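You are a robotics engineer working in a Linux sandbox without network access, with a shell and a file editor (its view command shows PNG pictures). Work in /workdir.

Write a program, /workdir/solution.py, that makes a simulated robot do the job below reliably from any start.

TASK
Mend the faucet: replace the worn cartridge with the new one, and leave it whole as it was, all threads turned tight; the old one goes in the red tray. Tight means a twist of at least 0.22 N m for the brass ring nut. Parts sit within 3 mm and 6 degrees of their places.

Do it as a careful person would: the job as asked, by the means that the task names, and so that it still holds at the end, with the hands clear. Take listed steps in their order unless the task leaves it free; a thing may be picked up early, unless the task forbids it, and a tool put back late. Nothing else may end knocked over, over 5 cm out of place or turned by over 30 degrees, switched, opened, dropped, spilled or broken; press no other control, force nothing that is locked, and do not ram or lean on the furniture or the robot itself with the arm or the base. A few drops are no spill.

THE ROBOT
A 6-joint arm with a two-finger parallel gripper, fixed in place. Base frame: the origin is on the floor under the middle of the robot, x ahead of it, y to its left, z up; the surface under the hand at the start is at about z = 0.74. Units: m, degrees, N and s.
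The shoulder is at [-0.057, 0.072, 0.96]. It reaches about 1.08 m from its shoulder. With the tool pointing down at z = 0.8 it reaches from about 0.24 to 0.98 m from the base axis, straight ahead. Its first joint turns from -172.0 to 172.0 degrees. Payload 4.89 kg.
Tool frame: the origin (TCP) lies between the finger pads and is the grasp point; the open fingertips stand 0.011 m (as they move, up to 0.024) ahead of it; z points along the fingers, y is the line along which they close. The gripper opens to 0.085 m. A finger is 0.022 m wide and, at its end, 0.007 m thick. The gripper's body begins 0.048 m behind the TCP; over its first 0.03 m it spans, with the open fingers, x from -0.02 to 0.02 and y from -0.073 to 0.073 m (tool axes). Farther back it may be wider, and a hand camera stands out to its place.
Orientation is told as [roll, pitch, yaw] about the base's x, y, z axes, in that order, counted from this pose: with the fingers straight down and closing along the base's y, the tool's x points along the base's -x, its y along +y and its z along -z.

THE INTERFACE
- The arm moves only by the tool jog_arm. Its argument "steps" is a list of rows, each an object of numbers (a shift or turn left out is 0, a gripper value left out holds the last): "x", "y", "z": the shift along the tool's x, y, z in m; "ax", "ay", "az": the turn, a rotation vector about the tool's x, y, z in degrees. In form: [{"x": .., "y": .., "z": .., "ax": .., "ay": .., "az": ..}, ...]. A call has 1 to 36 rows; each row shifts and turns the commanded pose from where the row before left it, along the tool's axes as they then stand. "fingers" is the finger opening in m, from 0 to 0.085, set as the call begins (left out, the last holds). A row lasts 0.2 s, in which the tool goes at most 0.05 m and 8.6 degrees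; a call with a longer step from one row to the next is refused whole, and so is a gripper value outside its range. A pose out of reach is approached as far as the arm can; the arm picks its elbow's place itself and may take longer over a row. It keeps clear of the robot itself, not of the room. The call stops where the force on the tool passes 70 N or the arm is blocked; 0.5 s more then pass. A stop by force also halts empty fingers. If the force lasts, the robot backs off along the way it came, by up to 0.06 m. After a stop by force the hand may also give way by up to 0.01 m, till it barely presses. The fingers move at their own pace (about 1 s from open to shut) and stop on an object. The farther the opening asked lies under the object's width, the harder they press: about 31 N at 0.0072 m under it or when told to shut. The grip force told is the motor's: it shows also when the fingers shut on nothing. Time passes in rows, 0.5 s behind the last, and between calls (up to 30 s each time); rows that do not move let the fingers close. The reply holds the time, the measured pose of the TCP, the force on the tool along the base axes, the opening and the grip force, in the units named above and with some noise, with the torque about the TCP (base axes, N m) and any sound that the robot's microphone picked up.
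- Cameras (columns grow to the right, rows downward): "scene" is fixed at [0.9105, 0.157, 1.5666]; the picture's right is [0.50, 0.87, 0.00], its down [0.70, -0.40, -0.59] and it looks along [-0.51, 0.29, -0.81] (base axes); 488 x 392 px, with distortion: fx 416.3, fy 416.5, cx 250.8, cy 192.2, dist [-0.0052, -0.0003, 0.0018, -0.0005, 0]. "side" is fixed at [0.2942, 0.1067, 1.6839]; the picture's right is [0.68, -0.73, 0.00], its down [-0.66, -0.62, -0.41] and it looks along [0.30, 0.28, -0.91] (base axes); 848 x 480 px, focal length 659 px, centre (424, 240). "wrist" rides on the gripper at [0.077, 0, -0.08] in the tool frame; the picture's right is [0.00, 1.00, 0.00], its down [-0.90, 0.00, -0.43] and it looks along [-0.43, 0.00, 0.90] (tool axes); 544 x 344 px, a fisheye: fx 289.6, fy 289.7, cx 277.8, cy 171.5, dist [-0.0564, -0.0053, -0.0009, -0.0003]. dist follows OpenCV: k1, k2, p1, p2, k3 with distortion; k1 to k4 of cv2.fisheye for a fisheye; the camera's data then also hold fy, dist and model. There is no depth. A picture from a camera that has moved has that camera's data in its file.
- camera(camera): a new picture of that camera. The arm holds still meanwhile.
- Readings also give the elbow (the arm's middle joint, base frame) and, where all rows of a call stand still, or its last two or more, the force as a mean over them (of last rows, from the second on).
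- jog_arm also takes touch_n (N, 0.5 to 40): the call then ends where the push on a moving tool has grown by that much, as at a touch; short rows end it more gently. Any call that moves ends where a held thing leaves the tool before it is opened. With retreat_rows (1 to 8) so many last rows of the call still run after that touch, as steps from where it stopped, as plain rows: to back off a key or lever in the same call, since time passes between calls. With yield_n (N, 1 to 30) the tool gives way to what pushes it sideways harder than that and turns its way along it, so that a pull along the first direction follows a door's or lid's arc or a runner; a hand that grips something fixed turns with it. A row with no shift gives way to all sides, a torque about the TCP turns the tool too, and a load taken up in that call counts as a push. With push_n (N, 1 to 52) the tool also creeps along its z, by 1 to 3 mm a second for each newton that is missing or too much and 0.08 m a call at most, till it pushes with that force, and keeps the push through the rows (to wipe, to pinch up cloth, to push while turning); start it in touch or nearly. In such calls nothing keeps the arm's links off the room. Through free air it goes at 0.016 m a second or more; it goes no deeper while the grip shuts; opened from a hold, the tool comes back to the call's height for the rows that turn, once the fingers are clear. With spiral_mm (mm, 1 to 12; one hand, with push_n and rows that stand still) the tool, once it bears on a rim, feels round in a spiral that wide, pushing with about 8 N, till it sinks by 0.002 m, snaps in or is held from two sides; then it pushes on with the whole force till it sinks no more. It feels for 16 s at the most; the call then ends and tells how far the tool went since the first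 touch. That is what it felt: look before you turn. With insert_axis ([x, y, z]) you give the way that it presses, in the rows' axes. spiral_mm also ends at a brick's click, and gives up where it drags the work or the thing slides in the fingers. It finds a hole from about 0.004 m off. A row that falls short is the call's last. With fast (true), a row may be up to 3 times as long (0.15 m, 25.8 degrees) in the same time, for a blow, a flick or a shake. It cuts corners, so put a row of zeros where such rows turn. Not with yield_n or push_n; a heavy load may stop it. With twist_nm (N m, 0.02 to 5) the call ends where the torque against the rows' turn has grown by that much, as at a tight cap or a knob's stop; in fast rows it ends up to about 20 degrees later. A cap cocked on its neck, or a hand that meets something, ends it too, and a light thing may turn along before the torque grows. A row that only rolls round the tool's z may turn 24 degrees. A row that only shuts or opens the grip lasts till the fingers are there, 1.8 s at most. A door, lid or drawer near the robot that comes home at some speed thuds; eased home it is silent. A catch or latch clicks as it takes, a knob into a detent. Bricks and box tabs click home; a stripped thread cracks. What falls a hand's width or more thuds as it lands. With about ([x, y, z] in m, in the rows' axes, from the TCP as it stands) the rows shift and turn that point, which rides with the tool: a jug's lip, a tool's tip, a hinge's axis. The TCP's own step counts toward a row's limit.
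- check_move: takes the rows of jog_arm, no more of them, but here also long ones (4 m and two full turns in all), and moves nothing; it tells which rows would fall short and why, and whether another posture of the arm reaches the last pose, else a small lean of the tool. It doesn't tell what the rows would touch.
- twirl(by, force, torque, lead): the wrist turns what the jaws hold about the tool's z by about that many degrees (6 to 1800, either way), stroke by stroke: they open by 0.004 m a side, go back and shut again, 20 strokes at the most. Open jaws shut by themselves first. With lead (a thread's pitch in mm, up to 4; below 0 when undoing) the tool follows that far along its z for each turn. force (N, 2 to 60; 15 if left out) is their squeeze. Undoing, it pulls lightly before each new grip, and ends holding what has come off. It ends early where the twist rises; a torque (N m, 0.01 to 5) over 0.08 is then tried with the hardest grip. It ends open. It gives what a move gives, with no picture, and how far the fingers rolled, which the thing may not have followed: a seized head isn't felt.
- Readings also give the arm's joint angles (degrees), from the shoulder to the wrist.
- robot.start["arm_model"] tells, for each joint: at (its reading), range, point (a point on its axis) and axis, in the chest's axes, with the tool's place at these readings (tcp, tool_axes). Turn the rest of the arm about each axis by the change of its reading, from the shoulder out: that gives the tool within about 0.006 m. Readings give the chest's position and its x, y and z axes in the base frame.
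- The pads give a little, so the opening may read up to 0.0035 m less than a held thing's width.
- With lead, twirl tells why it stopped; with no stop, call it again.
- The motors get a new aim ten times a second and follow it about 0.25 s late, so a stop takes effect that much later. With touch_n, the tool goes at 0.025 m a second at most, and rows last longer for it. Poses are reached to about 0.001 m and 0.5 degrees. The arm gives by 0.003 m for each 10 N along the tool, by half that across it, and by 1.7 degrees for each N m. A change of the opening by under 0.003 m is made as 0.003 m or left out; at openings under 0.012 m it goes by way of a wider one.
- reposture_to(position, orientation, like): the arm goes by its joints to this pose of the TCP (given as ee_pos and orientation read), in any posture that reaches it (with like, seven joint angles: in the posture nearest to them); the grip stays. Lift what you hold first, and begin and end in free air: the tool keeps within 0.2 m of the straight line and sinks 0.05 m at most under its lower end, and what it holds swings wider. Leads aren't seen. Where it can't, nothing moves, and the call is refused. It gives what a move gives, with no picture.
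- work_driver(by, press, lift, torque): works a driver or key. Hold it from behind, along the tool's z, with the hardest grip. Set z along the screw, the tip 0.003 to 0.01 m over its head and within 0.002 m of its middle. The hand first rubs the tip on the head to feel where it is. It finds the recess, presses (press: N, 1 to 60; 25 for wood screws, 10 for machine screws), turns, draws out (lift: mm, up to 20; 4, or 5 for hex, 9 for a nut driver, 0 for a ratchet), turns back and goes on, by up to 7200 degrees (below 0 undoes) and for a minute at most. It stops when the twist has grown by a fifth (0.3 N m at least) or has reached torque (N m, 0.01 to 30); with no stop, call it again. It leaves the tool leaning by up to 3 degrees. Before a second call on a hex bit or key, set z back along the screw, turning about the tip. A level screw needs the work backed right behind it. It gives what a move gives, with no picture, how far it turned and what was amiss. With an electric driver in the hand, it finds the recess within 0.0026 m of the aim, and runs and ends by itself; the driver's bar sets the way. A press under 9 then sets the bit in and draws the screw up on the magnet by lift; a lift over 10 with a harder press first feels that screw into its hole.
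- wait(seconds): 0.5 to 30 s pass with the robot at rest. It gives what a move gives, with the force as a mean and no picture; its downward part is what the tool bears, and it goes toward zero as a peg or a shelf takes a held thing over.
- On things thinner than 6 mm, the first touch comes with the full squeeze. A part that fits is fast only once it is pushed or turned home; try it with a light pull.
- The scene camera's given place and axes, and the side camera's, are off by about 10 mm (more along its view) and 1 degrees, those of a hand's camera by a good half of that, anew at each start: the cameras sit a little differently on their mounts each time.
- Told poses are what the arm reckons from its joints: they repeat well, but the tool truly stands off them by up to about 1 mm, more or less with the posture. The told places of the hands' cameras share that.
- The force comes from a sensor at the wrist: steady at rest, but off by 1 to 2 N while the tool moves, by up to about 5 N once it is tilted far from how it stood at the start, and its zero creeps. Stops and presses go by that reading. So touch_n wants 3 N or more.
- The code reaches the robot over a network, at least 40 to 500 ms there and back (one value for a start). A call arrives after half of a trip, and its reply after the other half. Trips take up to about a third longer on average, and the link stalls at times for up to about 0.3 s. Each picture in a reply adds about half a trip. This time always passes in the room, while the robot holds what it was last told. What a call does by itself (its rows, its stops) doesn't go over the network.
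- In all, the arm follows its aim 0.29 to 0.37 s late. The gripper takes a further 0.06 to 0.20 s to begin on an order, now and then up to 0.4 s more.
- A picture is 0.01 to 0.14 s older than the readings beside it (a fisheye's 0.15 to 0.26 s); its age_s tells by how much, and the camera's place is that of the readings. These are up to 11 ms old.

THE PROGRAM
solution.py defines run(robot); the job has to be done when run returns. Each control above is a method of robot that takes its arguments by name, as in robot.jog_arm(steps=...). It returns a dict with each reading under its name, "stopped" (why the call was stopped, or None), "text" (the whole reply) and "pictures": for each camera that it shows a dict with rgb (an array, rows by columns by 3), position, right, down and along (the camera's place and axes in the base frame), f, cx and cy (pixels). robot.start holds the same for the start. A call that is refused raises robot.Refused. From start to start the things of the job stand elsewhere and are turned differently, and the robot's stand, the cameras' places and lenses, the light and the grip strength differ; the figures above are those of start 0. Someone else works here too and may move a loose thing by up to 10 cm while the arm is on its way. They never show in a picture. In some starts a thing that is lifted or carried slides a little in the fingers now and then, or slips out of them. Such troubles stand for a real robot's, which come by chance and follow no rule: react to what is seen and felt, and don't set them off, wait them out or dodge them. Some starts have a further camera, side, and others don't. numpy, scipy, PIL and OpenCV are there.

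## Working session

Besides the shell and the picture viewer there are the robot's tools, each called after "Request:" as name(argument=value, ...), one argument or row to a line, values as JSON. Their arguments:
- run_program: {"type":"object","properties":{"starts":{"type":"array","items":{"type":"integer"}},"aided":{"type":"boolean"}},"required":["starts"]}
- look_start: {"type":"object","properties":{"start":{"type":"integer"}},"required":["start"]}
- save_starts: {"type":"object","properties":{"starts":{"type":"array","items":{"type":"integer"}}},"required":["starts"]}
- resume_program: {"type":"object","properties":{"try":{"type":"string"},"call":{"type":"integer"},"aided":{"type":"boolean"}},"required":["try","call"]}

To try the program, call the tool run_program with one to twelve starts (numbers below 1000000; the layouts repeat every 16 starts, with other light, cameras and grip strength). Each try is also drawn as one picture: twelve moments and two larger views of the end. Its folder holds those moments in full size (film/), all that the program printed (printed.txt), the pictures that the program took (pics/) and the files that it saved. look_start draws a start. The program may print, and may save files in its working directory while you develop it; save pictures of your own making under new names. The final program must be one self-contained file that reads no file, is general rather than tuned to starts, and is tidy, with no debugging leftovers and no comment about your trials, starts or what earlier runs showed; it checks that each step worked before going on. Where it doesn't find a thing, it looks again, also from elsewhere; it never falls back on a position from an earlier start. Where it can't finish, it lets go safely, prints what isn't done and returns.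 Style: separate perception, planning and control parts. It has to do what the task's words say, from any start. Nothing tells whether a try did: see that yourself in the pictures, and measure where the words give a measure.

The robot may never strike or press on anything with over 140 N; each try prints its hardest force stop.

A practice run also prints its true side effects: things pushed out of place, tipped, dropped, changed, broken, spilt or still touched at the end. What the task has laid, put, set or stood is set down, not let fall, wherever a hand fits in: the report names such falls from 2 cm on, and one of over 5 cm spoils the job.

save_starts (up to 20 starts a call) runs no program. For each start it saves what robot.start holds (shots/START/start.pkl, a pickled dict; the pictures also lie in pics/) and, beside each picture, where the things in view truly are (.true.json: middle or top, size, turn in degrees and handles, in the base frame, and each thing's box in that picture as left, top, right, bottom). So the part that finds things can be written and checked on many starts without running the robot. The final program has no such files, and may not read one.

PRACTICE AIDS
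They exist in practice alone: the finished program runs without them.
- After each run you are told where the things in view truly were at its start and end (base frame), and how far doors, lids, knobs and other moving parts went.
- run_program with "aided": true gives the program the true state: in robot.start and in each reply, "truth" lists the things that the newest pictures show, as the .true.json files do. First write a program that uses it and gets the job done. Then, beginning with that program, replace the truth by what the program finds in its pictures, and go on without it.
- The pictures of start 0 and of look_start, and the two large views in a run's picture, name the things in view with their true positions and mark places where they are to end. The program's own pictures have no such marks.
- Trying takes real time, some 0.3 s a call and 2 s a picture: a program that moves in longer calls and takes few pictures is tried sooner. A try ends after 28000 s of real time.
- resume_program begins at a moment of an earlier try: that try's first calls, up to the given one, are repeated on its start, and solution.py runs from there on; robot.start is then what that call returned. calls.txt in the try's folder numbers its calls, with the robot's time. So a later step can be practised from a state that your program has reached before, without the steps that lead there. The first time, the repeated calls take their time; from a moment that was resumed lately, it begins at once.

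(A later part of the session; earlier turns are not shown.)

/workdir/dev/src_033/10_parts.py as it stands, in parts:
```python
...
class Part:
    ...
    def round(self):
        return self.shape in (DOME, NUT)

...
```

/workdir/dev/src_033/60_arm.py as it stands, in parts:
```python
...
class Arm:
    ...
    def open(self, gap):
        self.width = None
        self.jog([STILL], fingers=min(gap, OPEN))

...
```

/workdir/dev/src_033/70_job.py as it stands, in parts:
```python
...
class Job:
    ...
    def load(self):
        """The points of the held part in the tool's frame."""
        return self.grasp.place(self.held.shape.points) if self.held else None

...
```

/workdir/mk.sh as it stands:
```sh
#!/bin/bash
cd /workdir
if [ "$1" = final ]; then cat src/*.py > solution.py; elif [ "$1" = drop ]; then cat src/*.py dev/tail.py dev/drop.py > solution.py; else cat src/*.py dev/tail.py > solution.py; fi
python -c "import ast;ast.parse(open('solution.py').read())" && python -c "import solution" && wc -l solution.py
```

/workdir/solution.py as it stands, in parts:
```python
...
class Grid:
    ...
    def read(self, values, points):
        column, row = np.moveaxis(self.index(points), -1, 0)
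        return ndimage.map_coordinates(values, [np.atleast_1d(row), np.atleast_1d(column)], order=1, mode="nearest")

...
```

View /workdir/tmp/m.png

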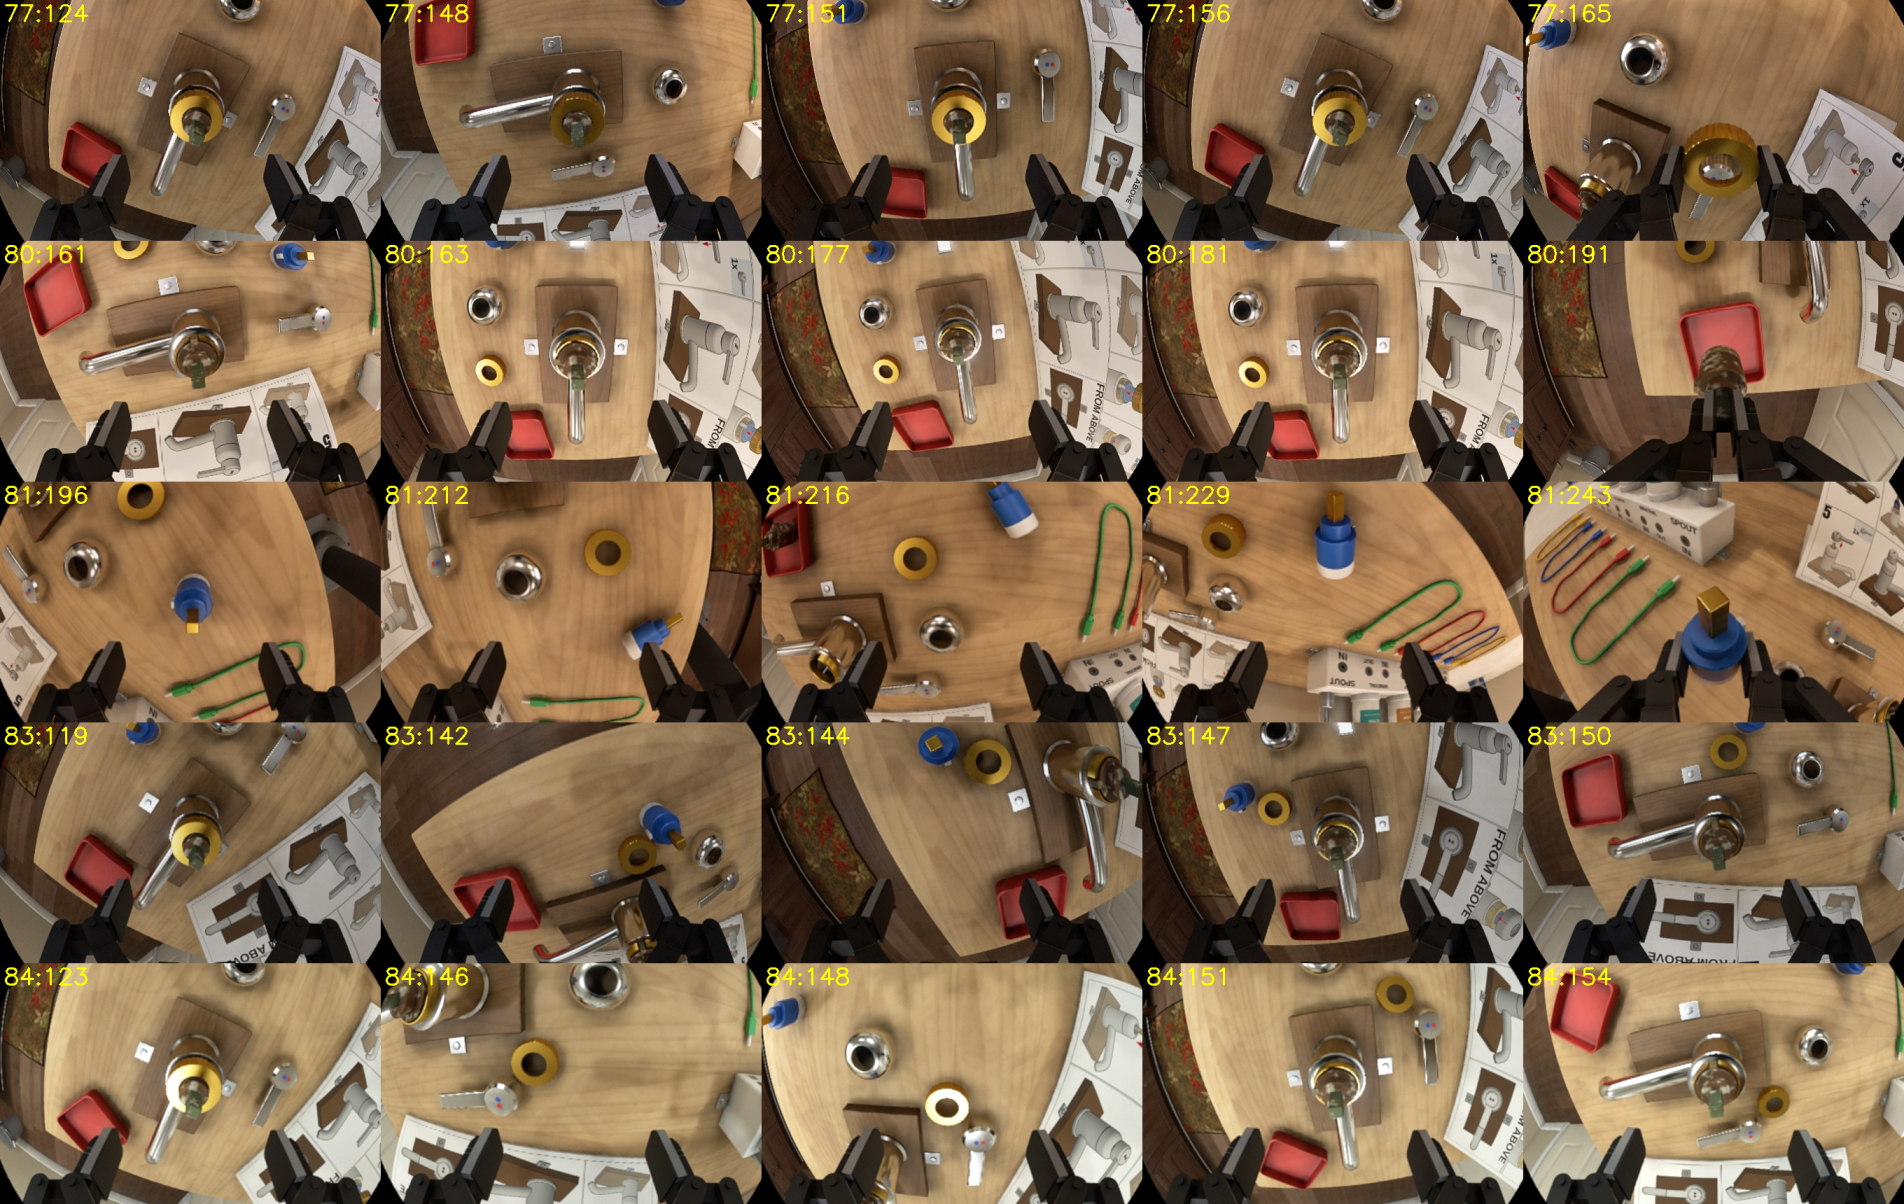

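```bash
cd /workdir; python - <<'E'
import glob,json,os,re,numpy as np
for d in sorted(glob.glob('runs/03[0-35]_start*')):
    fs=sorted(glob.glob(d+'/pics/*_wrist.json'))
    z=[json.load(open(f))['position'][2] for f in fs[-2:]]
    s=''.join('C' if l.split()[3]=='camera' else 'T' if l.split()[3]=='twirl' else '.' for l in open(d+'/calls.txt'))
    p=re.sub(r'\.{4,}',lambda m:'(%d)'%len(m.group()),s).replace('.C','c')
    print(os.path.basename(d), np.round(z,4), s.count('C'), p[p.find('ccc('):][:170])
E
```

```text
030_start59 [1.0116 1.0113] 67 ccc(10)C(7)Cc.ccc(10)C(7)Cc.ccccccc(5)T...T(8)C(7)Cc.ccc(10)C(7)Ccccccc(19)Cc.ccc(10)Ccc(19)Cc...T.T(8)Ccc(20)Cc.ccc(19)Cc(19)Cc...
030_start60 [1.011 1.011] 64 ccc(7)C(7)Cc.ccc(7)C(7)Cc.ccccccc..T...T...T(5)C(7)Cc.ccc(10)C(8)Cc..ccccc(24)Cc.ccc(20)Cc...T.T(8)Ccc(22)Cc.ccc(18)Cc(18)Cc...
030_start61 [1.0105 1.011 ] 64 ccc(7)C(7)Cc.ccc(10)C(7)Cc.ccccccc(5)T...T(8)C(7)Cc.ccc(7)C(8)Cc.ccccc(18)Cc.ccc(22)Cc...T.T(8)Ccc(22)Cc.ccc(21)Cc(19)Cc...
030_start62 [1.0125 1.0123] 68 ccc(10)C(7)Cc.ccc(10)C(7)Cc.ccccccc(5)T...T(8)C(7)Cc.ccc(10)C(7)Ccccccc(25)Cc.ccc(32)C(7)Ccc(28)Cc...T.T.T.T(9)T.T.T.T(9)T.T.T(8)Ccc(19)Cc.ccc(16)Cc(22)Cc...
030_start63 [1.0115 1.0113] 64 ccc(7)C(7)Cc.ccc(10)C(7)Cc.ccccccc(5)T...T(8)C(7)Cc.ccc(10)C(7)Cc..ccccc(20)Cc.ccc(20)Cc...T.T(8)Ccc(22)Cc.ccc(20)Cc(22)Cc...
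030_start64 [1.0104 1.0099] 64 ccc(10)C(7)Cc.ccc(10)C(7)Cc.ccccccc(5)T...T(8)C(7)Cc.ccc(10)C(8)Ccccccc(21)Cc.ccc(22)Cc...T.T(8)Ccc(21)Cc.ccc(18)Cc(19)Cc...
030_start65 [1.0114 1.0116] 64 ccc(10)C(7)Cc.ccc(10)C(7)Cc.ccccccc..T...T(8)C(7)Cc.ccc(10)C(7)Ccccccc(15)Cc.ccc(20)Cc...T.T(8)Ccc(22)Cc.ccc(18)Cc(23)Cc...
030_start66 [1.0105 1.0104] 81 ccc(7)C(7)Cc.ccc(8)C(7)Cc.ccccccc...T...T...T(5)C(7)Cc.ccc(7)C(7)Cc..ccccccc(18)Cc.ccc(19)Cc...T.T(8)Ccc(22)Cc.ccc(10)Cccc.cc.c(10)C(8)Cc.c(12)C(8)Ccc(21)Cc(20)Cc...
030_start67 [1.0108 1.0109] 67 ccc(7)C(7)Cc.ccc(7)C(7)Cc.ccccccc(4)T...T(8)C(7)Cc.ccc(7)C(8)Ccccccc(19)Cc.ccc(22)Cc...T.T(8)Ccc(18)Cc.ccc(6)Ccc(21)Cc(19)Cc...
030_start68 [1.0101 1.0109] 72 ccc(10)C(7)Cc.ccc(10)C(7)Cc.ccccccc..T...T(8)C(7)Cc.ccc(10)C(7)Ccccccc(20)Cc.ccc(11)Ccccc(22)Cc...T.T(8)Ccc(22)Cc.ccc(13)C.cc(19)Cc(19)Cc...
030_start69 [1.012  1.0122] 65 ccc(10)C(7)Cc.ccc(7)C(7)Cc.ccccccc...T...T(8)C(7)Cc.ccc(7)Cc(7)Ccccccc(24)Cc.ccc(19)Cc...T.T(8)Ccc(21)Cc.ccc(20)Cc(19)Cc...
030_start70 [1.0113 1.0116] 64 ccc(10)C(7)Cc.ccc(7)C(7)Cc.ccccccc(5)T...T(8)C(7)Cc.ccc(10)C(8)Cc..ccccc(21)Cc.ccc(19)Cc...T.T(8)Ccc(19)Cc.ccc(21)Cc(19)Cc...
031_start62 [0.9991] 47 ccc(10)C(7)Cc.ccc(10)C(7)Cc.ccccccc(5)T...T(8)C(7)Cc.ccc(10)C(7)Ccccccc(25)Cc
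032_start62 [0.9644 0.9641] 50 ccc(10)C(7)Cc.ccc(10)C(7)Cc.ccccccc(5)T...T(8)C(7)Cc.ccc(10)C(7)Ccccccc(13)Cc.c..c..c
033_start71 [1.0112 1.0111] 91 ccc(7)C(6)Cc.ccc(11)CcCcc(10)C(7)Cc.ccccccc(5)T...T(8)C(7)Cc.ccc(10)C(8)Cc..ccccccccccc(19)Cc.ccc(19)Cc...T.T(8)Ccc(18)Cc.ccc(10)C(7)Cc.c(12)C(8)Cc.c(9)C(8)Ccc(22)Cc(17)C
033_start72 [1.0113 1.0113] 75 ccc(12)Ccccc(7)C(7)Cc.ccccccc(5)T...T(8)C(7)Cc.ccc(10)C(8)Ccccccccc(50)C(6)Ccccc(18)Cc.ccc(22)Cc...T.T(8)Ccc(19)Cc.ccc(18)Cc(18)Cc...
033_start73 [1.0118 1.0113] 79 ccc(10)C(7)Cc.ccc(12)CcCcc(10)C(7)Cc.ccccccc(5)T...T(12)Cc.ccc(8)C(8)Cc..ccccc(19)Cc.ccc(12)C.cc(8)C(7)Ccc(22)Cc...T.T(8)Ccc(22)Cc.ccc(21)Cc(20)Cc...
033_start74 [1.0102 1.0105] 68 ccc(10)C(7)Cc.ccc(10)C(7)Cc.ccccccc(4)T...T...T(5)C(7)Cc.ccc(7)C(8)Ccccccc(21)Cc.ccc(22)Cc...T.T(8)Ccc(22)Cc.ccc(18)Cc(19)Cc...
033_start78 [1.0128 1.0133] 68 ccc(10)C(7)Cc.ccc(7)C(7)Cc.ccccccc..T...T...T(5)C(7)Cc.ccc(7)C(7)Ccccccc(21)Cc.ccc(22)Cc...T.T(8)Ccc(22)Cc.ccc(24)Cc(19)Cc...
035_start75 [1.0109 1.0109] 68 ccc(10)C(7)Cc.ccc(10)C(7)Cc.ccccccc(5)T...T(8)C(7)Cc.ccc(7)C(7)Ccccccc(21)Cc.ccc(18)Cc...T.T(8)Ccc(19)Cc.ccc(18)Cc(18)Cc...
035_start76 [1.0113 1.0111] 68 ccc(10)C(7)Cc.ccc(7)C(7)Cc.ccccccc..T...T(8)C(7)Cc.ccc(10)C(7)Cc..ccccc(15)Cc.ccc(16)Cc...T.T(8)Ccc(19)Cc.ccc(18)Cc(19)Cc...
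035_start77 [1.0111 1.0113] 73 ccc(10)C(7)Cc.ccc(10)C(7)Cc.ccccccc(5)T...T(10)CcCcc(7)C(7)Cc.ccc(7)C(8)Ccccccc(19)Cc.ccc(22)Cc...T.T(8)Ccc(18)Cc.ccc(21)Cc(19)Cc...
035_start79 [1.0114 1.0115] 68 ccc(10)C(7)Cc.ccc(7)C(7)Cc.ccccccc(5)T...T(8)C(7)Cc.ccc(7)C(7)Cc..ccccc(21)Cc.ccc(19)Cc...T.T(8)Ccc(20)Cc.ccc(15)Cc(22)Cc...
035_start80 [1.0108 1.0108] 72 ccc(10)C(7)Cc.ccc(10)C(7)Cc.ccccccc..T...T(8)C(7)Cc.ccc(12)Ccc(8)Cc(7)Ccccccc(24)Cc.ccc(21)Cc...T.T(8)Ccc(19)Cc.ccc(21)Cc(22)Cc...
035_start81 [1.0117 1.0115] 79 ccc(8)C(7)Cc.ccc(10)C(7)Cc.ccccccc(5)T...T...T(5)C(7)Cc.ccc(7)C(8)Ccccccc(14)C..c..c..c.c(12)C(8)Ccccc(19)Cc.ccc(22)Cc...T.T(8)Ccc(18)Cc.ccc(23)Cc(19)Cc...
035_start82 [1.0107 1.0117] 78 ccc(7)C(7)Cc.ccc(10)C(7)Cc.ccccccc..T...T(8)C(7)Cc.ccc(10)C(8)Cc..ccccccccc(61)C(6)Ccccc(23)Cc.ccc(22)Cc...T.T(8)Ccc(19)Cc.ccc(18)Cc(20)Cc...
035_start83 [1.0108 1.0109] 69 ccc(10)C(7)Cc.ccc(7)C(7)Cc.ccccccc..T...T(11)Cc.ccc(10)C(8)Cccccc.c..cc(18)Cc.c..c..c(18)Cc...T.T(8)Ccc(22)Cc.ccc(19)Cc(19)Cc...
035_start84 [1.0102 1.0108] 69 ccc(10)C(7)Cc.ccc(10)C(7)Cc.ccccccc..T...T(12)Cc.ccc(10)C(8)Ccccccc(19)Cc.ccccc(20)Cc...T.T(8)Ccc(17)Cc.ccc(22)Cc(19)Cc...
035_start85 [1.0117 1.0112] 92 ccc(7)C(7)Cc.ccc(7)C(7)Cc.ccccccc(5)T...T...T(5)C(7)Cc.ccc(7)C(7)Ccccccc(18)Cc.ccc(20)Cc...T.T(8)Ccc(18)Cc.ccc(10)C.ccc.c.c..c.ccccc.c..c.ccccc.c(9)C(8)Ccc(22)Cc(22)Cc...
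035_start86 [1.0113 1.0116] 83 ccc(7)C(7)Cc.ccc(7)C(7)Cc.ccccccc(5)T...T(8)C(7)Cc.ccc(10)C(7)Cc..ccccc(13)C.c.c.ccc.c(12)C(9)Ccccccc(21)Cc.ccc(20)Cc...T.T(8)Ccc(19)Cc.ccc(21)Cc(21)Cc...
035_start87 [1.0119 1.0114] 70 ccc(7)C(7)Cc.ccc(10)C(7)Cc.ccccccc...T...T(8)C(7)Cc.ccc(10)C(8)Cc..ccccccc(20)Cc.ccc(19)Cc...T.T(8)Ccc(19)Cc.ccc(16)Cc(19)Cc...
```

```bash
cd /workdir; python - <<'E'
import ast,re
src=open('solution.py').read(); t=ast.parse(src)
names=set()
for n in ast.walk(t):
    if isinstance(n,(ast.FunctionDef,ast.ClassDef)): names.add(n.name)
for n in t.body:
    if isinstance(n,ast.Assign):
        for x in ast.walk(n.targets[0]):
            if isinstance(x,ast.Name): names.add(x.id)
    if isinstance(n,(ast.Import,ast.ImportFrom)):
        for a in n.names: names.add(a.asname or a.name)
print('unused:',[n for n in names if len(re.findall(r'\b%s\b'%re.escape(n),src))<2])
print('long lines',sum(len(l)>135 for l in src.split('\n')))
E
grep -n -i -E "print\(|open\(|pickle|truth|debug|trial|todo|imwrite|sleep" solution.py; grep -n "#" solution.py | cut -c1-170; sed -n 70,130p src/40_find.py
```

```text
unused: []
long lines 0
1287:    def open(self, gap):
1334:        self.open(self.gap + 0.02)
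1517:        self.arm.open(grip.gap)
1577:            self.arm.open(self.arm.gap + 0.02)
1579:        self.arm.open(OPEN)
1696:        arm.open(self.nut.width + 0.02)
1718:        arm.open(self.lever.width + 0.02)
1761:            print(f"Could not {name}: {trouble}. Not done: {', '.join(left for left, _ in steps[done:])}.")
1764:        print("The faucet is mended, and the worn cartridge is in the red tray.")
61:# ---------------------------------------------------------------- the parts and the hand
261:    seat: float        # its foot above the table when it is put into the faucet
262:    rim: float         # how far above its seat it first meets the faucet
263:    slack: float       # stopping less than this above its seat, it is past every rim
264:    hold: float        # the TCP above its foot when it is gripped standing
265:    width: float       # between the pads then
266:    grips: tuple       # the yaws of the hand on it then, best first
267:    pinches: tuple     # where it can be gripped across its axis, best first: distance from its foot, and its girth there
268:    balance: float     # let go with less tilt than this, it comes to stand
269:    rests: tuple       # how it can rest on a table, standing first: roll, pitch, and the yaws worth telling apart
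270:    leans: tuple       # the same for resting against something
274:    astray: bool = False        # it has slipped, and has not been seen clearly since
275:    tipped_at: tuple = ()       # where it was set down since it last stood
308:# ---------------------------------------------------------------- perception: cameras
566:# ---------------------------------------------------------------- perception: outlines
653:# ---------------------------------------------------------------- perception: finding things
829:        self.clutter = []       # points of things that turned up in the way
953:# ---------------------------------------------------------------- planning
955:BASE = np.array([0.06, 0.0, 0.96])             # where the arm's first two axes cross
959:PITCHES = (-58, -45, -30, -15, 0, 15, 30, 45, 60, 72)       # beyond these, the camera or the gripper's body would meet the table
1082:    entry: Hand = None      # where the hand comes down and goes up, if it cannot do so at the part itself
1083:    clear: bool = False     # whether it is sure to touch nothing on the way
1223:# ---------------------------------------------------------------- control
1234:        self.width = None       # of the part that the fingers have closed on
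1348:# ---------------------------------------------------------------- the job
1353:# Views of the table around the faucet: offset of the aim in x and y, distance, yaw and pitch.
1356:# Ever wider searches for a lost part: radius, height of the hand, and its yaws.
1366:        self.failed_grips, self.phantoms = [], []       # since a part was last taken; phantoms are poses that proved wrong
1373:    # ---- looking
1490:        part.pose = pose.spun(yaw - pose.yaw) if part.round else pose       # a round part does not show its yaw
1493:    # ---- handling
1648:    # ---- the steps
            blue = [spot for spot in colour_blobs(view, "blue", 0.0005, grid, TABLE_GUESS + 0.03) if apart(spot, tray) < 0.55]
            places.append(at_height(np.mean([tray] + blue[:1], 0), TABLE_GUESS))
    return places


def find_faucet(views, middle, radius):
    """The whole faucet on its board, somewhere around `middle` on the table."""
    small = [view.halved.halved for view in views]
    guesses = [Pose(spot, turn("z", yaw)) for spot in tiles(middle, radius, 0.12) for yaw in range(0, 360, 8)]
    roughs = [fit_outline(WHOLE, rough, small, (8, 8, 3, 0.3, 0.3, 5), reaches=(3, 2))
              for rough in rough_poses(WHOLE, guesses, small, 0.06, 0.006, 10)]
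    return best(settle(WHOLE, rough, views, (5, 5, 3, 0.3, 0.3, 3)) for rough in roughs)


def fit_faucet(start, views):
    """The whole faucet's exact pose, standing level."""
    fit = fit_outline(WHOLE, start, views, (3, 3, 1, 0.05, 0.05, 2))
    return replace(fit, axes=turn("z", fit.yaw))


def fit_seated(part, views):
    """The pose of a part that should be in its seat; None if it might as well be stuck above it."""
    home, high = (fit_outline(part.shape, replace(part.pose, position=part.pose.position + rise * UP), views,
                              (2, 2, 1.5, 0.2, 0.2, 2), reaches=(3, 2, 2)) for rise in (0.0, 0.008))
    stuck = high.position[2] - home.position[2] > 0.006 and high.score > 0.9 * home.score
    return None if stuck else home


def find_tray(views, table):
    """The red tray, or None."""
    fits = []
    for view in views:
        for spot in colour_blobs(view, "red", 0.003, table.grid, table.z + 0.014)[:1]:
            guesses = [Pose(at_height(spot, table.z), turn("z", yaw)) for yaw in range(0, 180, 6)]
            fits += [settle(TRAY, rough, views, RESTING)
                     for rough in rough_poses(TRAY, guesses, [v.halved for v in views], 0.036, 0.004, 3)]
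    return best(pose for pose in fits if pose.score * colour_share(TRAY, pose, views, "red") > 0.15)


def lug_evidence(pose, views):
    """How well the pictures show a cartridge's pale lug where this pose has it."""
    def on_lug(points):
        return (points[:, 1] < -0.0173) & (np.abs(points[:, 0]) < 0.0035)

    face = pose.place([[(x, -0.0185, z) for x in np.linspace(-0.003, 0.003, 7) for z in (0.033, 0.035, 0.037)]])
    facing = min(views, key=lambda view: pose.local(view.position)[1] / apart(view.position, pose.position))
    return outline_score(CARTRIDGE, pose, views, on_lug) * facing.sample(facing.rgb, face).min(-1).mean()


def turn_cartridge(pose, views, keyed):
    """A standing cartridge's pose, with the yaw that its square stem shows or, if it has to be `keyed`, its lug."""
    if keyed:
        starts = [max((pose.spun(yaw) for yaw in range(0, 360, 4)), key=lambda turned: lug_evidence(turned, views))]
    else:
        starts = [pose.spun(yaw) for yaw in range(0, 90, 11)]
    return best(fit_outline(CARTRIDGE, start, views, RESTING, reaches=(3, 2, 2)) for start in starts)


class Table:
    """What the first views show of the table: its free top, what else stands on it, and the open floor beyond its edge."""
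```

Request:
run_program(
  starts=[88,89,90,91,92,93,94,95,96,97,98,99],
)

```text
start 88: the program ran to its end; ended at 922 s after 347 calls; force stops 0; side effects: none; picture: runs/036_start88/film.png
truly, at the start (base frame, m): new cartridge middle [0.518, 0.468, 0.779], turned -21.0 degrees; chrome dome cover middle [0.537, 0.63, 0.841], turned 0.0 degrees; chrome lever middle [0.567, 0.63, 0.879], turned 0.0 degrees; red tray top [0.687, 0.484, 0.744], turned 4.0 degrees; red tray middle [0.687, 0.484, 0.754], turned 4.0 degrees
truly, at the end (base frame, m): new cartridge middle [0.538, 0.629, 0.838], turned 0.0 degrees; chrome dome cover middle [0.537, 0.629, 0.841], turned 0.0 degrees; chrome lever middle [0.567, 0.629, 0.879], turned -1.0 degrees; worn cartridge middle [0.678, 0.478, 0.783], turned -1.0 degrees; red tray top [0.687, 0.484, 0.744], turned 4.0 degrees; faucet leaflet middle [0.54, 0.876, 0.873], turned 18.0 degrees; red tray middle [0.687, 0.484, 0.754], turned 4.0 degrees
The faucet is mended, and the worn cartridge is in the red tray.

start 89: the program ran to its end; ended at 898 s after 333 calls; force stops 0; side effects: none; picture: runs/036_start89/film.png
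truly, at the start (base frame, m): new cartridge middle [0.471, 0.52, 0.779], turned -98.0 degrees; chrome dome cover middle [0.637, 0.53, 0.841], turned 0.0 degrees; chrome lever middle [0.667, 0.53, 0.879], turned 0.0 degrees; red tray top [0.831, 0.491, 0.744], turned -10.0 degrees
truly, at the end (base frame, m): new cartridge middle [0.637, 0.529, 0.838], turned 0.0 degrees; chrome dome cover middle [0.637, 0.531, 0.841], turned -7.0 degrees; chrome lever middle [0.667, 0.529, 0.879], turned -2.0 degrees; worn cartridge middle [0.82, 0.48, 0.783], turned 0.0 degrees; red tray top [0.831, 0.491, 0.744], turned -10.0 degrees; faucet leaflet middle [0.609, 0.729, 0.873], turned -3.0 degrees; red tray middle [0.831, 0.491, 0.754], turned -10.0 degrees
The faucet is mended, and the worn cartridge is in the red tray.

start 90: the program ran to its end; ended at 825 s after 319 calls; force stops 0; side effects: none; picture: runs/036_start90/film.png
truly, at the start (base frame, m): new cartridge middle [0.355, 0.428, 0.779], turned 20.0 degrees; chrome dome cover middle [0.487, 0.53, 0.841], turned 0.0 degrees; chrome lever middle [0.517, 0.53, 0.879], turned 0.0 degrees; red tray top [0.671, 0.43, 0.744], turned 14.0 degrees
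truly, at the end (base frame, m): new cartridge middle [0.487, 0.529, 0.838], turned 0.0 degrees; chrome dome cover middle [0.487, 0.531, 0.841], turned -3.0 degrees; chrome lever middle [0.517, 0.529, 0.879], turned -2.0 degrees; worn cartridge middle [0.661, 0.422, 0.783], turned 0.0 degrees; red tray top [0.671, 0.43, 0.744], turned 14.0 degrees; faucet leaflet middle [0.431, 0.756, 0.873], turned -16.0 degrees
The faucet is mended, and the worn cartridge is in the red tray.

start 91: the program ran to its end; ended at 816 s after 325 calls; force stops 0; side effects: none; picture: runs/036_start91/film.png
truly, at the start (base frame, m): new cartridge middle [0.367, 0.423, 0.779], turned -51.0 degrees; chrome dome cover middle [0.487, 0.53, 0.841], turned 0.0 degrees; chrome lever middle [0.517, 0.53, 0.879], turned 0.0 degrees; red tray top [0.606, 0.407, 0.744], turned 12.0 degrees; red tray middle [0.606, 0.407, 0.754], turned 12.0 degrees
truly, at the end (base frame, m): new cartridge middle [0.487, 0.528, 0.838], turned 0.0 degrees; chrome dome cover middle [0.487, 0.53, 0.841], turned 0.0 degrees; chrome lever middle [0.517, 0.53, 0.879], turned 0.0 degrees; worn cartridge middle [0.595, 0.398, 0.783], turned 0.0 degrees; red tray top [0.606, 0.407, 0.744], turned 12.0 degrees; faucet leaflet middle [0.427, 0.778, 0.873], turned 15.0 degrees; red tray middle [0.606, 0.407, 0.754], turned 12.0 degrees
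The faucet is mended, and the worn cartridge is in the red tray.

start 92: the program ran to its end; ended at 871 s after 334 calls; force stops 0; side effects: none; picture: runs/036_start92/film.png
truly, at the start (base frame, m): new cartridge middle [0.591, 0.563, 0.779], turned 3.0 degrees; chrome dome cover middle [0.687, 0.48, 0.841], turned 0.0 degrees; chrome lever middle [0.717, 0.48, 0.879], turned 0.0 degrees; red tray top [0.816, 0.34, 0.744], turned -16.0 degrees; green tube middle [0.302, 0.385, 0.744]; green tube plug middle [0.342, 0.497, 0.748], turned 0.0 degrees; green tube plug middle [0.262, 0.497, 0.748], turned 0.0 degrees; red tube middle [0.169, 0.385, 0.744]; red tube plug middle [0.209, 0.497, 0.748], turned 0.0 degrees; red tube plug middle [0.129, 0.497, 0.748], turned 0.0 degrees
truly, at the end (base frame, m): new cartridge middle [0.688, 0.478, 0.838], turned 0.0 degrees; chrome dome cover middle [0.688, 0.48, 0.841], turned 0.0 degrees; chrome lever middle [0.717, 0.48, 0.879], turned 0.0 degrees; worn cartridge middle [0.8, 0.333, 0.783], turned 1.0 degrees; red tray top [0.816, 0.34, 0.744], turned -16.0 degrees; faucet leaflet middle [0.71, 0.776, 0.873], turned -1.0 degrees; red tray middle [0.816, 0.34, 0.754], turned -16.0 degrees
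The faucet is mended, and the worn cartridge is in the red tray.

start 93: the program ran to its end; ended at 792 s after 318 calls; force stops 0; side effects: none; picture: runs/036_start93/film.png
truly, at the start (base frame, m): new cartridge middle [0.358, 0.403, 0.779], turned -56.0 degrees; chrome dome cover middle [0.487, 0.53, 0.841], turned 0.0 degrees; chrome lever middle [0.517, 0.53, 0.879], turned 0.0 degrees; red tray top [0.669, 0.408, 0.744], turned -8.0 degrees; red tray middle [0.669, 0.408, 0.754], turned -8.0 degrees
truly, at the end (base frame, m): new cartridge middle [0.487, 0.529, 0.838], turned 0.0 degrees; chrome dome cover middle [0.487, 0.531, 0.841], turned 0.0 degrees; chrome lever middle [0.517, 0.53, 0.879], turned 0.0 degrees; worn cartridge middle [0.659, 0.4, 0.783], turned 0.0 degrees; red tray top [0.669, 0.408, 0.744], turned -8.0 degrees; red tray middle [0.669, 0.408, 0.754], turned -8.0 degrees; faucet leaflet middle [0.504, 0.845, 0.873], turned 10.0 degrees
The faucet is mended, and the worn cartridge is in the red tray.

start 94: the program ran to its end; ended at 797 s after 323 calls; force stops 0; side effects: none; picture: runs/036_start94/film.png
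truly, at the start (base frame, m): new cartridge middle [0.368, 0.465, 0.779], turned -93.0 degrees; chrome dome cover middle [0.587, 0.58, 0.841], turned 0.0 degrees; chrome lever middle [0.617, 0.58, 0.879], turned 0.0 degrees; red tray top [0.776, 0.435, 0.744], turned 1.0 degrees; green tube plug middle [0.162, 0.597, 0.748], turned 0.0 degrees; red tube plug middle [0.109, 0.597, 0.748], turned 0.0 degrees; green tube middle [0.202, 0.485, 0.744]; red tube middle [0.069, 0.485, 0.744]; green tube plug middle [0.242, 0.597, 0.748], turned 0.0 degrees; red tube plug middle [0.029, 0.597, 0.748], turned 0.0 degrees
truly, at the end (base frame, m): new cartridge middle [0.587, 0.578, 0.838], turned 0.0 degrees; chrome dome cover middle [0.588, 0.58, 0.841], turned 3.0 degrees; chrome lever middle [0.617, 0.58, 0.879], turned 0.0 degrees; worn cartridge middle [0.766, 0.427, 0.783], turned 0.0 degrees; red tray top [0.776, 0.435, 0.744], turned 1.0 degrees; faucet leaflet middle [0.597, 0.799, 0.873], turned 13.0 degrees; red tray middle [0.776, 0.435, 0.754], turned 1.0 degrees
The faucet is mended, and the worn cartridge is in the red tray.

start 95: the program ran to its end; ended at 814 s after 319 calls; force stops 0; side effects: none; picture: runs/036_start95/film.png
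truly, at the start (base frame, m): new cartridge middle [0.422, 0.75, 0.779], turned -26.0 degrees; chrome dome cover middle [0.537, 0.63, 0.841], turned 0.0 degrees; chrome lever middle [0.567, 0.63, 0.879], turned 0.0 degrees; red tray top [0.636, 0.501, 0.744], turned -9.0 degrees; red tube middle [0.019, 0.535, 0.744]; red tube plug middle [-0.021, 0.647, 0.748], turned 0.0 degrees; red tube plug middle [0.059, 0.647, 0.748], turned 0.0 degrees; green tube middle [0.152, 0.534, 0.744]; green tube plug middle [0.112, 0.647, 0.748], turned 0.0 degrees; green tube plug middle [0.192, 0.647, 0.748], turned 0.0 degrees
truly, at the end (base frame, m): new cartridge middle [0.537, 0.628, 0.838], turned 0.0 degrees; chrome dome cover middle [0.537, 0.63, 0.841], turned 0.0 degrees; chrome lever middle [0.567, 0.63, 0.879], turned 0.0 degrees; worn cartridge middle [0.627, 0.493, 0.783], turned 0.0 degrees; red tray top [0.636, 0.501, 0.744], turned -9.0 degrees; faucet leaflet middle [0.501, 0.906, 0.873], turned 4.0 degrees; red tray middle [0.636, 0.501, 0.754], turned -9.0 degrees
The faucet is mended, and the worn cartridge is in the red tray.

start 96: the program ran to its end; ended at 895 s after 316 calls; force stops 0; side effects: none; picture: runs/036_start96/film.png
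truly, at the start (base frame, m): new cartridge middle [0.36, 0.393, 0.779], turned 92.0 degrees; chrome dome cover middle [0.487, 0.48, 0.841], turned 0.0 degrees; chrome lever middle [0.517, 0.48, 0.879], turned 0.0 degrees; red tray top [0.681, 0.382, 0.744], turned 8.0 degrees; red tray middle [0.681, 0.382, 0.754], turned 8.0 degrees
truly, at the end (base frame, m): new cartridge middle [0.488, 0.479, 0.838], turned 0.0 degrees; chrome dome cover middle [0.487, 0.479, 0.841], turned 0.0 degrees; chrome lever middle [0.517, 0.479, 0.879], turned -1.0 degrees; worn cartridge middle [0.67, 0.375, 0.783], turned 0.0 degrees; red tray top [0.681, 0.382, 0.744], turned 8.0 degrees; faucet leaflet middle [0.506, 0.692, 0.873], turned 8.0 degrees; red tray middle [0.681, 0.382, 0.754], turned 8.0 degrees
The faucet is mended, and the worn cartridge is in the red tray.

start 97: the program ran to its end; ended at 814 s after 316 calls; force stops 0; side effects: none; picture: runs/036_start97/film.png
truly, at the start (base frame, m): new cartridge middle [0.418, 0.548, 0.779], turned 148.0 degrees; chrome dome cover middle [0.637, 0.63, 0.841], turned 0.0 degrees; chrome lever middle [0.667, 0.63, 0.879], turned 0.0 degrees; red tray top [0.729, 0.482, 0.744], turned -2.0 degrees; red tube middle [0.119, 0.535, 0.744]; green tube middle [0.252, 0.535, 0.744]; red tube plug middle [0.079, 0.647, 0.748], turned 0.0 degrees; red tube plug middle [0.159, 0.647, 0.748], turned 0.0 degrees; green tube plug middle [0.212, 0.647, 0.748], turned 0.0 degrees; green tube plug middle [0.292, 0.647, 0.748], turned 0.0 degrees
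truly, at the end (base frame, m): new cartridge middle [0.637, 0.629, 0.838], turned -1.0 degrees; chrome dome cover middle [0.638, 0.63, 0.841], turned 1.0 degrees; chrome lever middle [0.667, 0.63, 0.879], turned 0.0 degrees; worn cartridge middle [0.72, 0.472, 0.783], turned 0.0 degrees; red tray top [0.729, 0.482, 0.744], turned -2.0 degrees; red tray middle [0.729, 0.482, 0.754], turned -2.0 degrees; faucet leaflet middle [0.623, 0.933, 0.873], turned 12.0 degrees
The faucet is mended, and the worn cartridge is in the red tray.

start 98: the program ran to its end; ended at 905 s after 323 calls; force stops 0; side effects: none; picture: runs/036_start98/film.png
truly, at the start (base frame, m): new cartridge middle [0.394, 0.53, 0.779], turned -161.0 degrees; chrome dome cover middle [0.587, 0.53, 0.841], turned 0.0 degrees; chrome lever middle [0.617, 0.53, 0.879], turned 0.0 degrees; red tray top [0.742, 0.399, 0.744], turned -14.0 degrees; red tray middle [0.742, 0.399, 0.754], turned -14.0 degrees
truly, at the end (base frame, m): new cartridge middle [0.587, 0.528, 0.838], turned 0.0 degrees; chrome dome cover middle [0.587, 0.53, 0.841], turned 4.0 degrees; chrome lever middle [0.617, 0.53, 0.879], turned 0.0 degrees; worn cartridge middle [0.729, 0.394, 0.783], turned 0.0 degrees; red tray top [0.742, 0.399, 0.744], turned -14.0 degrees; faucet leaflet middle [0.591, 0.755, 0.873], turned 9.0 degrees; red tray middle [0.742, 0.399, 0.754], turned -14.0 degrees
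The faucet is mended, and the worn cartridge is in the red tray.

start 99: the program ran to its end; ended at 830 s after 310 calls; force stops 0; side effects: none; picture: runs/036_start99/film.png
truly, at the start (base frame, m): new cartridge middle [0.532, 0.412, 0.779], turned 95.0 degrees; chrome dome cover middle [0.587, 0.53, 0.841], turned 0.0 degrees; chrome lever middle [0.617, 0.53, 0.879], turned 0.0 degrees; red tray top [0.764, 0.452, 0.744], turned -6.0 degrees; green tube middle [0.202, 0.435, 0.744]
truly, at the end (base frame, m): new cartridge middle [0.587, 0.528, 0.838], turned 0.0 degrees; chrome dome cover middle [0.587, 0.53, 0.841], turned 1.0 degrees; chrome lever middle [0.617, 0.53, 0.879], turned 0.0 degrees; worn cartridge middle [0.754, 0.443, 0.783], turned 0.0 degrees; red tray top [0.764, 0.453, 0.744], turned -6.0 degrees; faucet leaflet middle [0.551, 0.762, 0.873], turned -15.0 degrees; red tray middle [0.764, 0.453, 0.754], turned -6.0 degrees
The faucet is mended, and the worn cartridge is in the red tray.
```

```bash
cd /workdir; python - <<'E'
import glob,json,os,re,numpy as np
for d in sorted(glob.glob('runs/036_start*')):
    s=''.join('C' if l.split()[3]=='camera' else 'T' if l.split()[3]=='twirl' else '.' for l in open(d+'/calls.txt'))
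    p=re.sub(r'\.{4,}',lambda m:'(%d)'%len(m.group()),s).replace('.C','c')
    print(os.path.basename(d), s.count('C'), p[p.find('ccc('):])
E
./mk.sh
```

```text
036_start88 88 ccc(7)C(7)Cc.ccc(7)C(7)Cc.ccccccc(5)T...T(8)C(7)Cc.ccc(7)C(8)Cc.ccccc(20)Cc.ccc(17)Cc...T.T(8)Ccc(16)Cc.ccc(21)Cc(18)Cc...
036_start89 73 ccc(7)C(7)Cc.ccc(10)C(7)Cc.ccccccc(5)T...T(8)C(7)Cc.ccc(10)C(7)Cc..ccccccc(17)Cc.ccc(19)Cc...T.T(8)Ccc(10)Ccc(19)Cc.ccc(20)Cc(19)Cc...
036_start90 68 ccc(7)C(7)Cc.ccc(10)C(7)Cc.ccccccc(5)T...T(8)C(7)Cc.ccc(10)C(7)Ccccccc(21)Cc.ccc(22)Cc...T.T(8)Ccc(16)Cc.ccc(22)Cc(21)Cc...
036_start91 68 ccc(9)C(7)Cc.ccc(10)C(7)Cc.ccccccc(5)T...T(8)C(7)Cc.ccc(10)C(7)Ccccccc(21)Cc.ccc(22)Cc...T.T(8)Ccc(22)Cc.ccc(22)Cc(19)Cc...
036_start92 71 ccc(10)C(7)Cc.ccc(10)C(7)Cc.ccccccc(5)T...T(8)C(7)Cc.ccc(7)C(8)Cc..ccccc(19)Cc.ccc(22)Cc...T.T(8)Ccc(19)Cc.ccc(7)Ccc(22)Cc(19)Cc...
036_start93 68 ccc(10)C(7)Cc.ccc(7)C(7)Cc.ccccccc...T...T(8)C(7)Cc.ccc(9)C(7)Ccccccc(19)Cc.ccc(22)Cc...T.T(8)Ccc(20)Cc.ccc(21)Cc(22)Cc...
036_start94 68 ccc(10)C(7)Cc.ccc(7)C(7)Cc.ccccccc(5)T...T(8)C(7)Cc.ccc(10)C(7)Ccccccc(21)Cc.ccc(21)Cc...T.T(8)Ccc(21)Cc.ccc(21)Cc(22)Cc...
036_start95 68 ccc(10)C(7)Cc.ccc(10)C(7)Cc.ccccccc(5)T...T(8)C(7)Cc.ccc(10)C(8)Cc..ccccc(18)Cc.ccc(22)Cc...T.T(8)Ccc(19)Cc.ccc(18)Cc(18)Cc...
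036_start96 68 ccc(9)C(7)Cc.ccc(9)C(7)Cc.ccccccc..T...T(8)C(7)Cc.ccc(9)C(8)Ccccccc(21)Cc.ccc(19)Cc...T.T(8)Ccc(22)Cc.ccc(19)Cc(19)Cc...
036_start97 68 ccc(7)C(7)Cc.ccc(7)C(7)Cc.ccccccc(5)T...T(8)C(7)Cc.ccc(10)C(7)Ccccccc(20)Cc.ccc(22)Cc...T.T(8)Ccc(22)Cc.ccc(19)Cc(19)Cc...
036_start98 70 ccc(10)C(7)Cc.ccc(9)C(7)Cc.ccccccc..T...T(8)C(7)Cc.ccc(7)C(7)Cc..ccccccc(18)Cc.ccc(22)Cc...T.T(8)Ccc(21)Cc.ccc(22)Cc(20)Cc...
036_start99 68 ccc(7)C(7)Cc.ccc(10)C(7)Cc.ccccccc(5)T...T(8)C(7)Cc.ccc(10)C(7)Ccccccc(15)Cc.ccc(19)Cc...T.T(8)Ccc(16)Cc.ccc(19)Cc(23)Cc...
1857 solution.py
```

Request:
run_program(
  starts=[89,98],
  aided=true,
)

```text
start 89: the program ran to its end; ended at 1194 s after 430 calls; force stops 0; side effects: none; picture: runs/037_start89/film.png
truly, at the start (base frame, m): new cartridge middle [0.471, 0.52, 0.779], turned -98.0 degrees; chrome dome cover middle [0.637, 0.53, 0.841], turned 0.0 degrees; chrome lever middle [0.667, 0.53, 0.879], turned 0.0 degrees; red tray top [0.831, 0.491, 0.744], turned -10.0 degrees
truly, at the end (base frame, m): new cartridge middle [0.637, 0.529, 0.838], turned -3.0 degrees; chrome dome cover middle [0.637, 0.531, 0.841], turned 9.0 degrees; chrome lever middle [0.667, 0.53, 0.879], turned 0.0 degrees; worn cartridge middle [0.819, 0.479, 0.783], turned 0.0 degrees; red tray top [0.831, 0.491, 0.744], turned -10.0 degrees; faucet leaflet middle [0.609, 0.729, 0.873], turned -3.0 degrees; red tray middle [0.831, 0.491, 0.754], turned -10.0 degrees
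                                                                                                                                                                                                                                                                                                                                                                                                                                                                                                                                                                                                                                                                                                                                                                                                                                                                                                                                                                                                                                                                                                                                                                                                                                                                                                                                                                                                                                                                                                                                                                                                                                                                                                                                                                                                                                                                                                                                                                                                                                                                                                                                                                                                                                                                                                                                                                                                                                                              .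 mishaps ['874 a part slipped out of the fingers', '905 a part slipped out of the fingers', '994 a part slipped out of the fingers']

start 98: the program ran to its end; ended at 1246 s after 458 calls; force stops 0; side effects: none; picture: runs/037_start98/film.png
truly, at the start (base frame, m): new cartridge middle [0.394, 0.53, 0.779], turned -161.0 degrees; chrome dome cover middle [0.587, 0.53, 0.841], turned 0.0 degrees; chrome lever middle [0.617, 0.53, 0.879], turned 0.0 degrees; red tray top [0.742, 0.399, 0.744], turned -14.0 degrees; red tray middle [0.742, 0.399, 0.754], turned -14.0 degrees
truly, at the end (base frame, m): new cartridge middle [0.587, 0.529, 0.838], turned 0.0 degrees; chrome dome cover middle [0.587, 0.53, 0.841], turned 5.0 degrees; chrome lever middle [0.617, 0.53, 0.879], turned 1.0 degrees; worn cartridge middle [0.731, 0.392, 0.783], turned 0.0 degrees; red tray top [0.742, 0.399, 0.744], turned -14.0 degrees; faucet leaflet middle [0.591, 0.755, 0.873], turned 9.0 degrees; red tray middle [0.742, 0.399, 0.754], turned -14.0 degrees
                                                                                                                                                                                                                                                                                                                                                                                                                                                                                                                                                                                                                                                                                                                                                                                                                                                                                                                                                                                                                                                                                                                                                                                                                                                                                                                                                   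                                                                                                                                                                                                                                                                                                                                                                                                                                                                                                                                                                                                                                                                                                                                                                                                                                                                                                                                                                                                                         . mishaps ['385 a part slipped out of the fingers', '703 a part slipped out of the fingers', '811 a part slipped out of the fingers', '850 a part slipped out of the fingers', '886 a part slipped out of the fingers']
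```

```bash
cd /workdir; ./mk.sh final; for s in 89 98; do echo == $s; grep -n -E "dome|slipped|> put_on|> press|left the tool" runs/037_start$s/printed.txt | cut -c1-210 | grep -v -E "find_part|choose_grip|parking_place|mishaps" | head -60; done
```

```text
1765 solution.py
== 89
22:  153  > take_off dome [call 60]
23:  163    - inspect dome [0] => Pose([0.637  0.5307 0.8261] yaw -0.2 tilt 0.0 sc 0.45) ERR [0.  0.7 0.1] yaw -0.2 truetilt 0 
25:  174    - reach dome Hand([0.637  0.5307 0.8521] yaw 35.8 p 0) gap 0.073  => None  
32:  205    - inspect dome [0] => Pose([0.5166 0.4414 0.7406] yaw 0.6 tilt 0.0 sc 0.48) ERR [-0.4  0.4  0.6] yaw 0.6 truetilt 0 
65:  442  > put_on new cartridge [call 155]
110:  677  > put_on nut [call 231]
128:  844  > put_on dome [call 270]
130:  853    - inspect dome [0] => Pose([0.5165 0.4414 0.7406] yaw 0.2 tilt 0.1 sc 0.46) ERR [-0.5  0.4  0.6] yaw 0.2 truetilt 0 
132:  868    - reach dome Hand([0.5164 0.4413 0.7666] yaw 35.8 p 0) gap 0.073  => None  
134:  874  ! put_on Mishap a part slipped out of the fingers
136:  878  > put_on dome [call 286]
137:  882    TRUE moved chrome dome cover [0.517 0.441 0.755] -> [0.514 0.448 0.755] yaw 5.0 tilt 0
139:  886    - inspect dome [0] => Pose([0.514  0.4478 0.7406] yaw 0.2 tilt 0.0 sc 0.47) ERR [ 0.  -0.2  0.6] yaw -4.8 truetilt 0 
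141:  898    - reach dome Hand([0.514  0.4478 0.7666] yaw 11.8 p 0) gap 0.073  => None  
142:  905        * jog_arm stopped in row 6: the held thing left the tool z 0.9072 gap 0.0137 Tz -0.03
143:  905  ! put_on Mishap a part slipped out of the fingers
145:  911  > put_on dome [call 302]
146:  913    TRUE moved chrome dome cover [0.514 0.448 0.755] -> [0.516 0.435 0.755] yaw 10.0 tilt 0
148:  917    - inspect dome [0] => Pose([0.516  0.4349 0.7405] yaw 0.0 tilt 0.0 sc 0.47) ERR [ 0.  -0.1  0.5] yaw -10.0 truetilt 0 
150:  928    - reach dome Hand([0.516  0.4349 0.7665] yaw 35.8 p 0) gap 0.073  => None  
155:  959    TRUE moved chrome dome cover [0.516 0.435 0.755] -> [0.637 0.531 0.841] yaw 9.0 tilt 0
156:  963    - inspect dome => Pose([0.637  0.531  0.8266] yaw -0.1 tilt 0.0 sc 0.42) ERR [-0.  -0.   0.6] yaw -9.1 truetilt 0 
158:  963  > put_on lever [call 328]
163:  994        * jog_arm stopped in row 7: the held thing left the tool z 0.923 gap 0.0065 Tz -0.01
164:  994  ! put_on Mishap a part slipped out of the fingers
166: 1000  > put_on lever [call 346]
179: 1084  > put_on lever [call 373]
191: 1146  > press_lever  [call 405]
201:                                                                                                                                                                                                              
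== 98
22:  159  > take_off dome [call 57]
23:  170    - inspect dome [0] => Pose([0.5871 0.5295 0.8266] yaw -0.1 tilt 0.0 sc 0.48) ERR [ 0.1 -0.5  0.6] yaw -0.1 truetilt 0 
25:  184    - reach dome Hand([0.5871 0.5295 0.8526] yaw 35.8 p 0) gap 0.073  => None  
32:  216    - inspect dome [0] => Pose([0.4663 0.5587 0.7406] yaw 0.1 tilt 0.0 sc 0.47) ERR [-0.7 -0.3  0.6] yaw 0.1 truetilt 0 
45:  385        * jog_arm heard: thud | stopped in row 4: the held thing left the tool z 0.8599 gap 0.0272 Tz 0.0
46:  385  ! take_off Mishap a part slipped out of the fingers
66:  459  > put_on new cartridge [call 148]
71:  492    - inspect dome [0] => Pose([0.4665 0.5588 0.7406] yaw 0.2 tilt 0.0 sc 0.45) ERR [-0.5 -0.2  0.6] yaw 0.2 truetilt 0 
81:  552  > put_on nut [call 188]
92:  611  > put_on nut [call 214]
104:  668  > put_on nut [call 237]
109:  703        * jog_arm heard: thud | stopped in row 4: the held thing left the tool z 0.921 gap 0.0136 Tz 0.0
110:  703  ! put_on Mishap a part slipped out of the fingers
112:  709  > put_on nut [call 256]
125:  771  > put_on nut [call 278]
131:  811        * jog_arm heard: thud | stopped in row 5: the held thing left the tool z 0.877 gap 0.0289 Tz 0.04
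132:  811  ! put_on Mishap a part slipped out of the fingers
134:  817  > put_on nut [call 298]
140:  850        * jog_arm stopped in row 5: the held thing left the tool z 0.8766 gap 0.0133 Tz -0.03
141:  850  ! put_on Mishap a part slipped out of the fingers
143:  856  > put_on nut [call 316]
149:  886        * jog_arm stopped in row 7: the held thing left the tool z 0.9202 gap 0.0116 Tz -0.02
150:  886  ! put_on Mishap a part slipped out of the fingers
152:  892  > put_on nut [call 333]
172: 1077  > put_on dome [call 375]
174: 1086    - inspect dome [0] => Pose([0.4664 0.5589 0.7406] yaw -0.6 tilt 0.1 sc 0.48) ERR [-0.6 -0.1  0.6] yaw -0.6 truetilt 0 
176: 1103    - reach dome Hand([0.4664 0.5588 0.7666] yaw 35.8 p 0) gap 0.073  => None  
181: 1136    TRUE moved chrome dome cover [0.467 0.559 0.755] -> [0.587 0.53  0.841] yaw 5.0 tilt 0
182: 1141    - inspect dome => Pose([0.5865 0.5301 0.8269] yaw -0.2 tilt 0.0 sc 0.49) ERR [-0.5  0.1  0.9] yaw -5.2 truetilt 0 
184: 1141  > put_on lever [call 408]
196: 1195  > press_lever  [call 433]
206:                                                                                                                                                                                                              
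```

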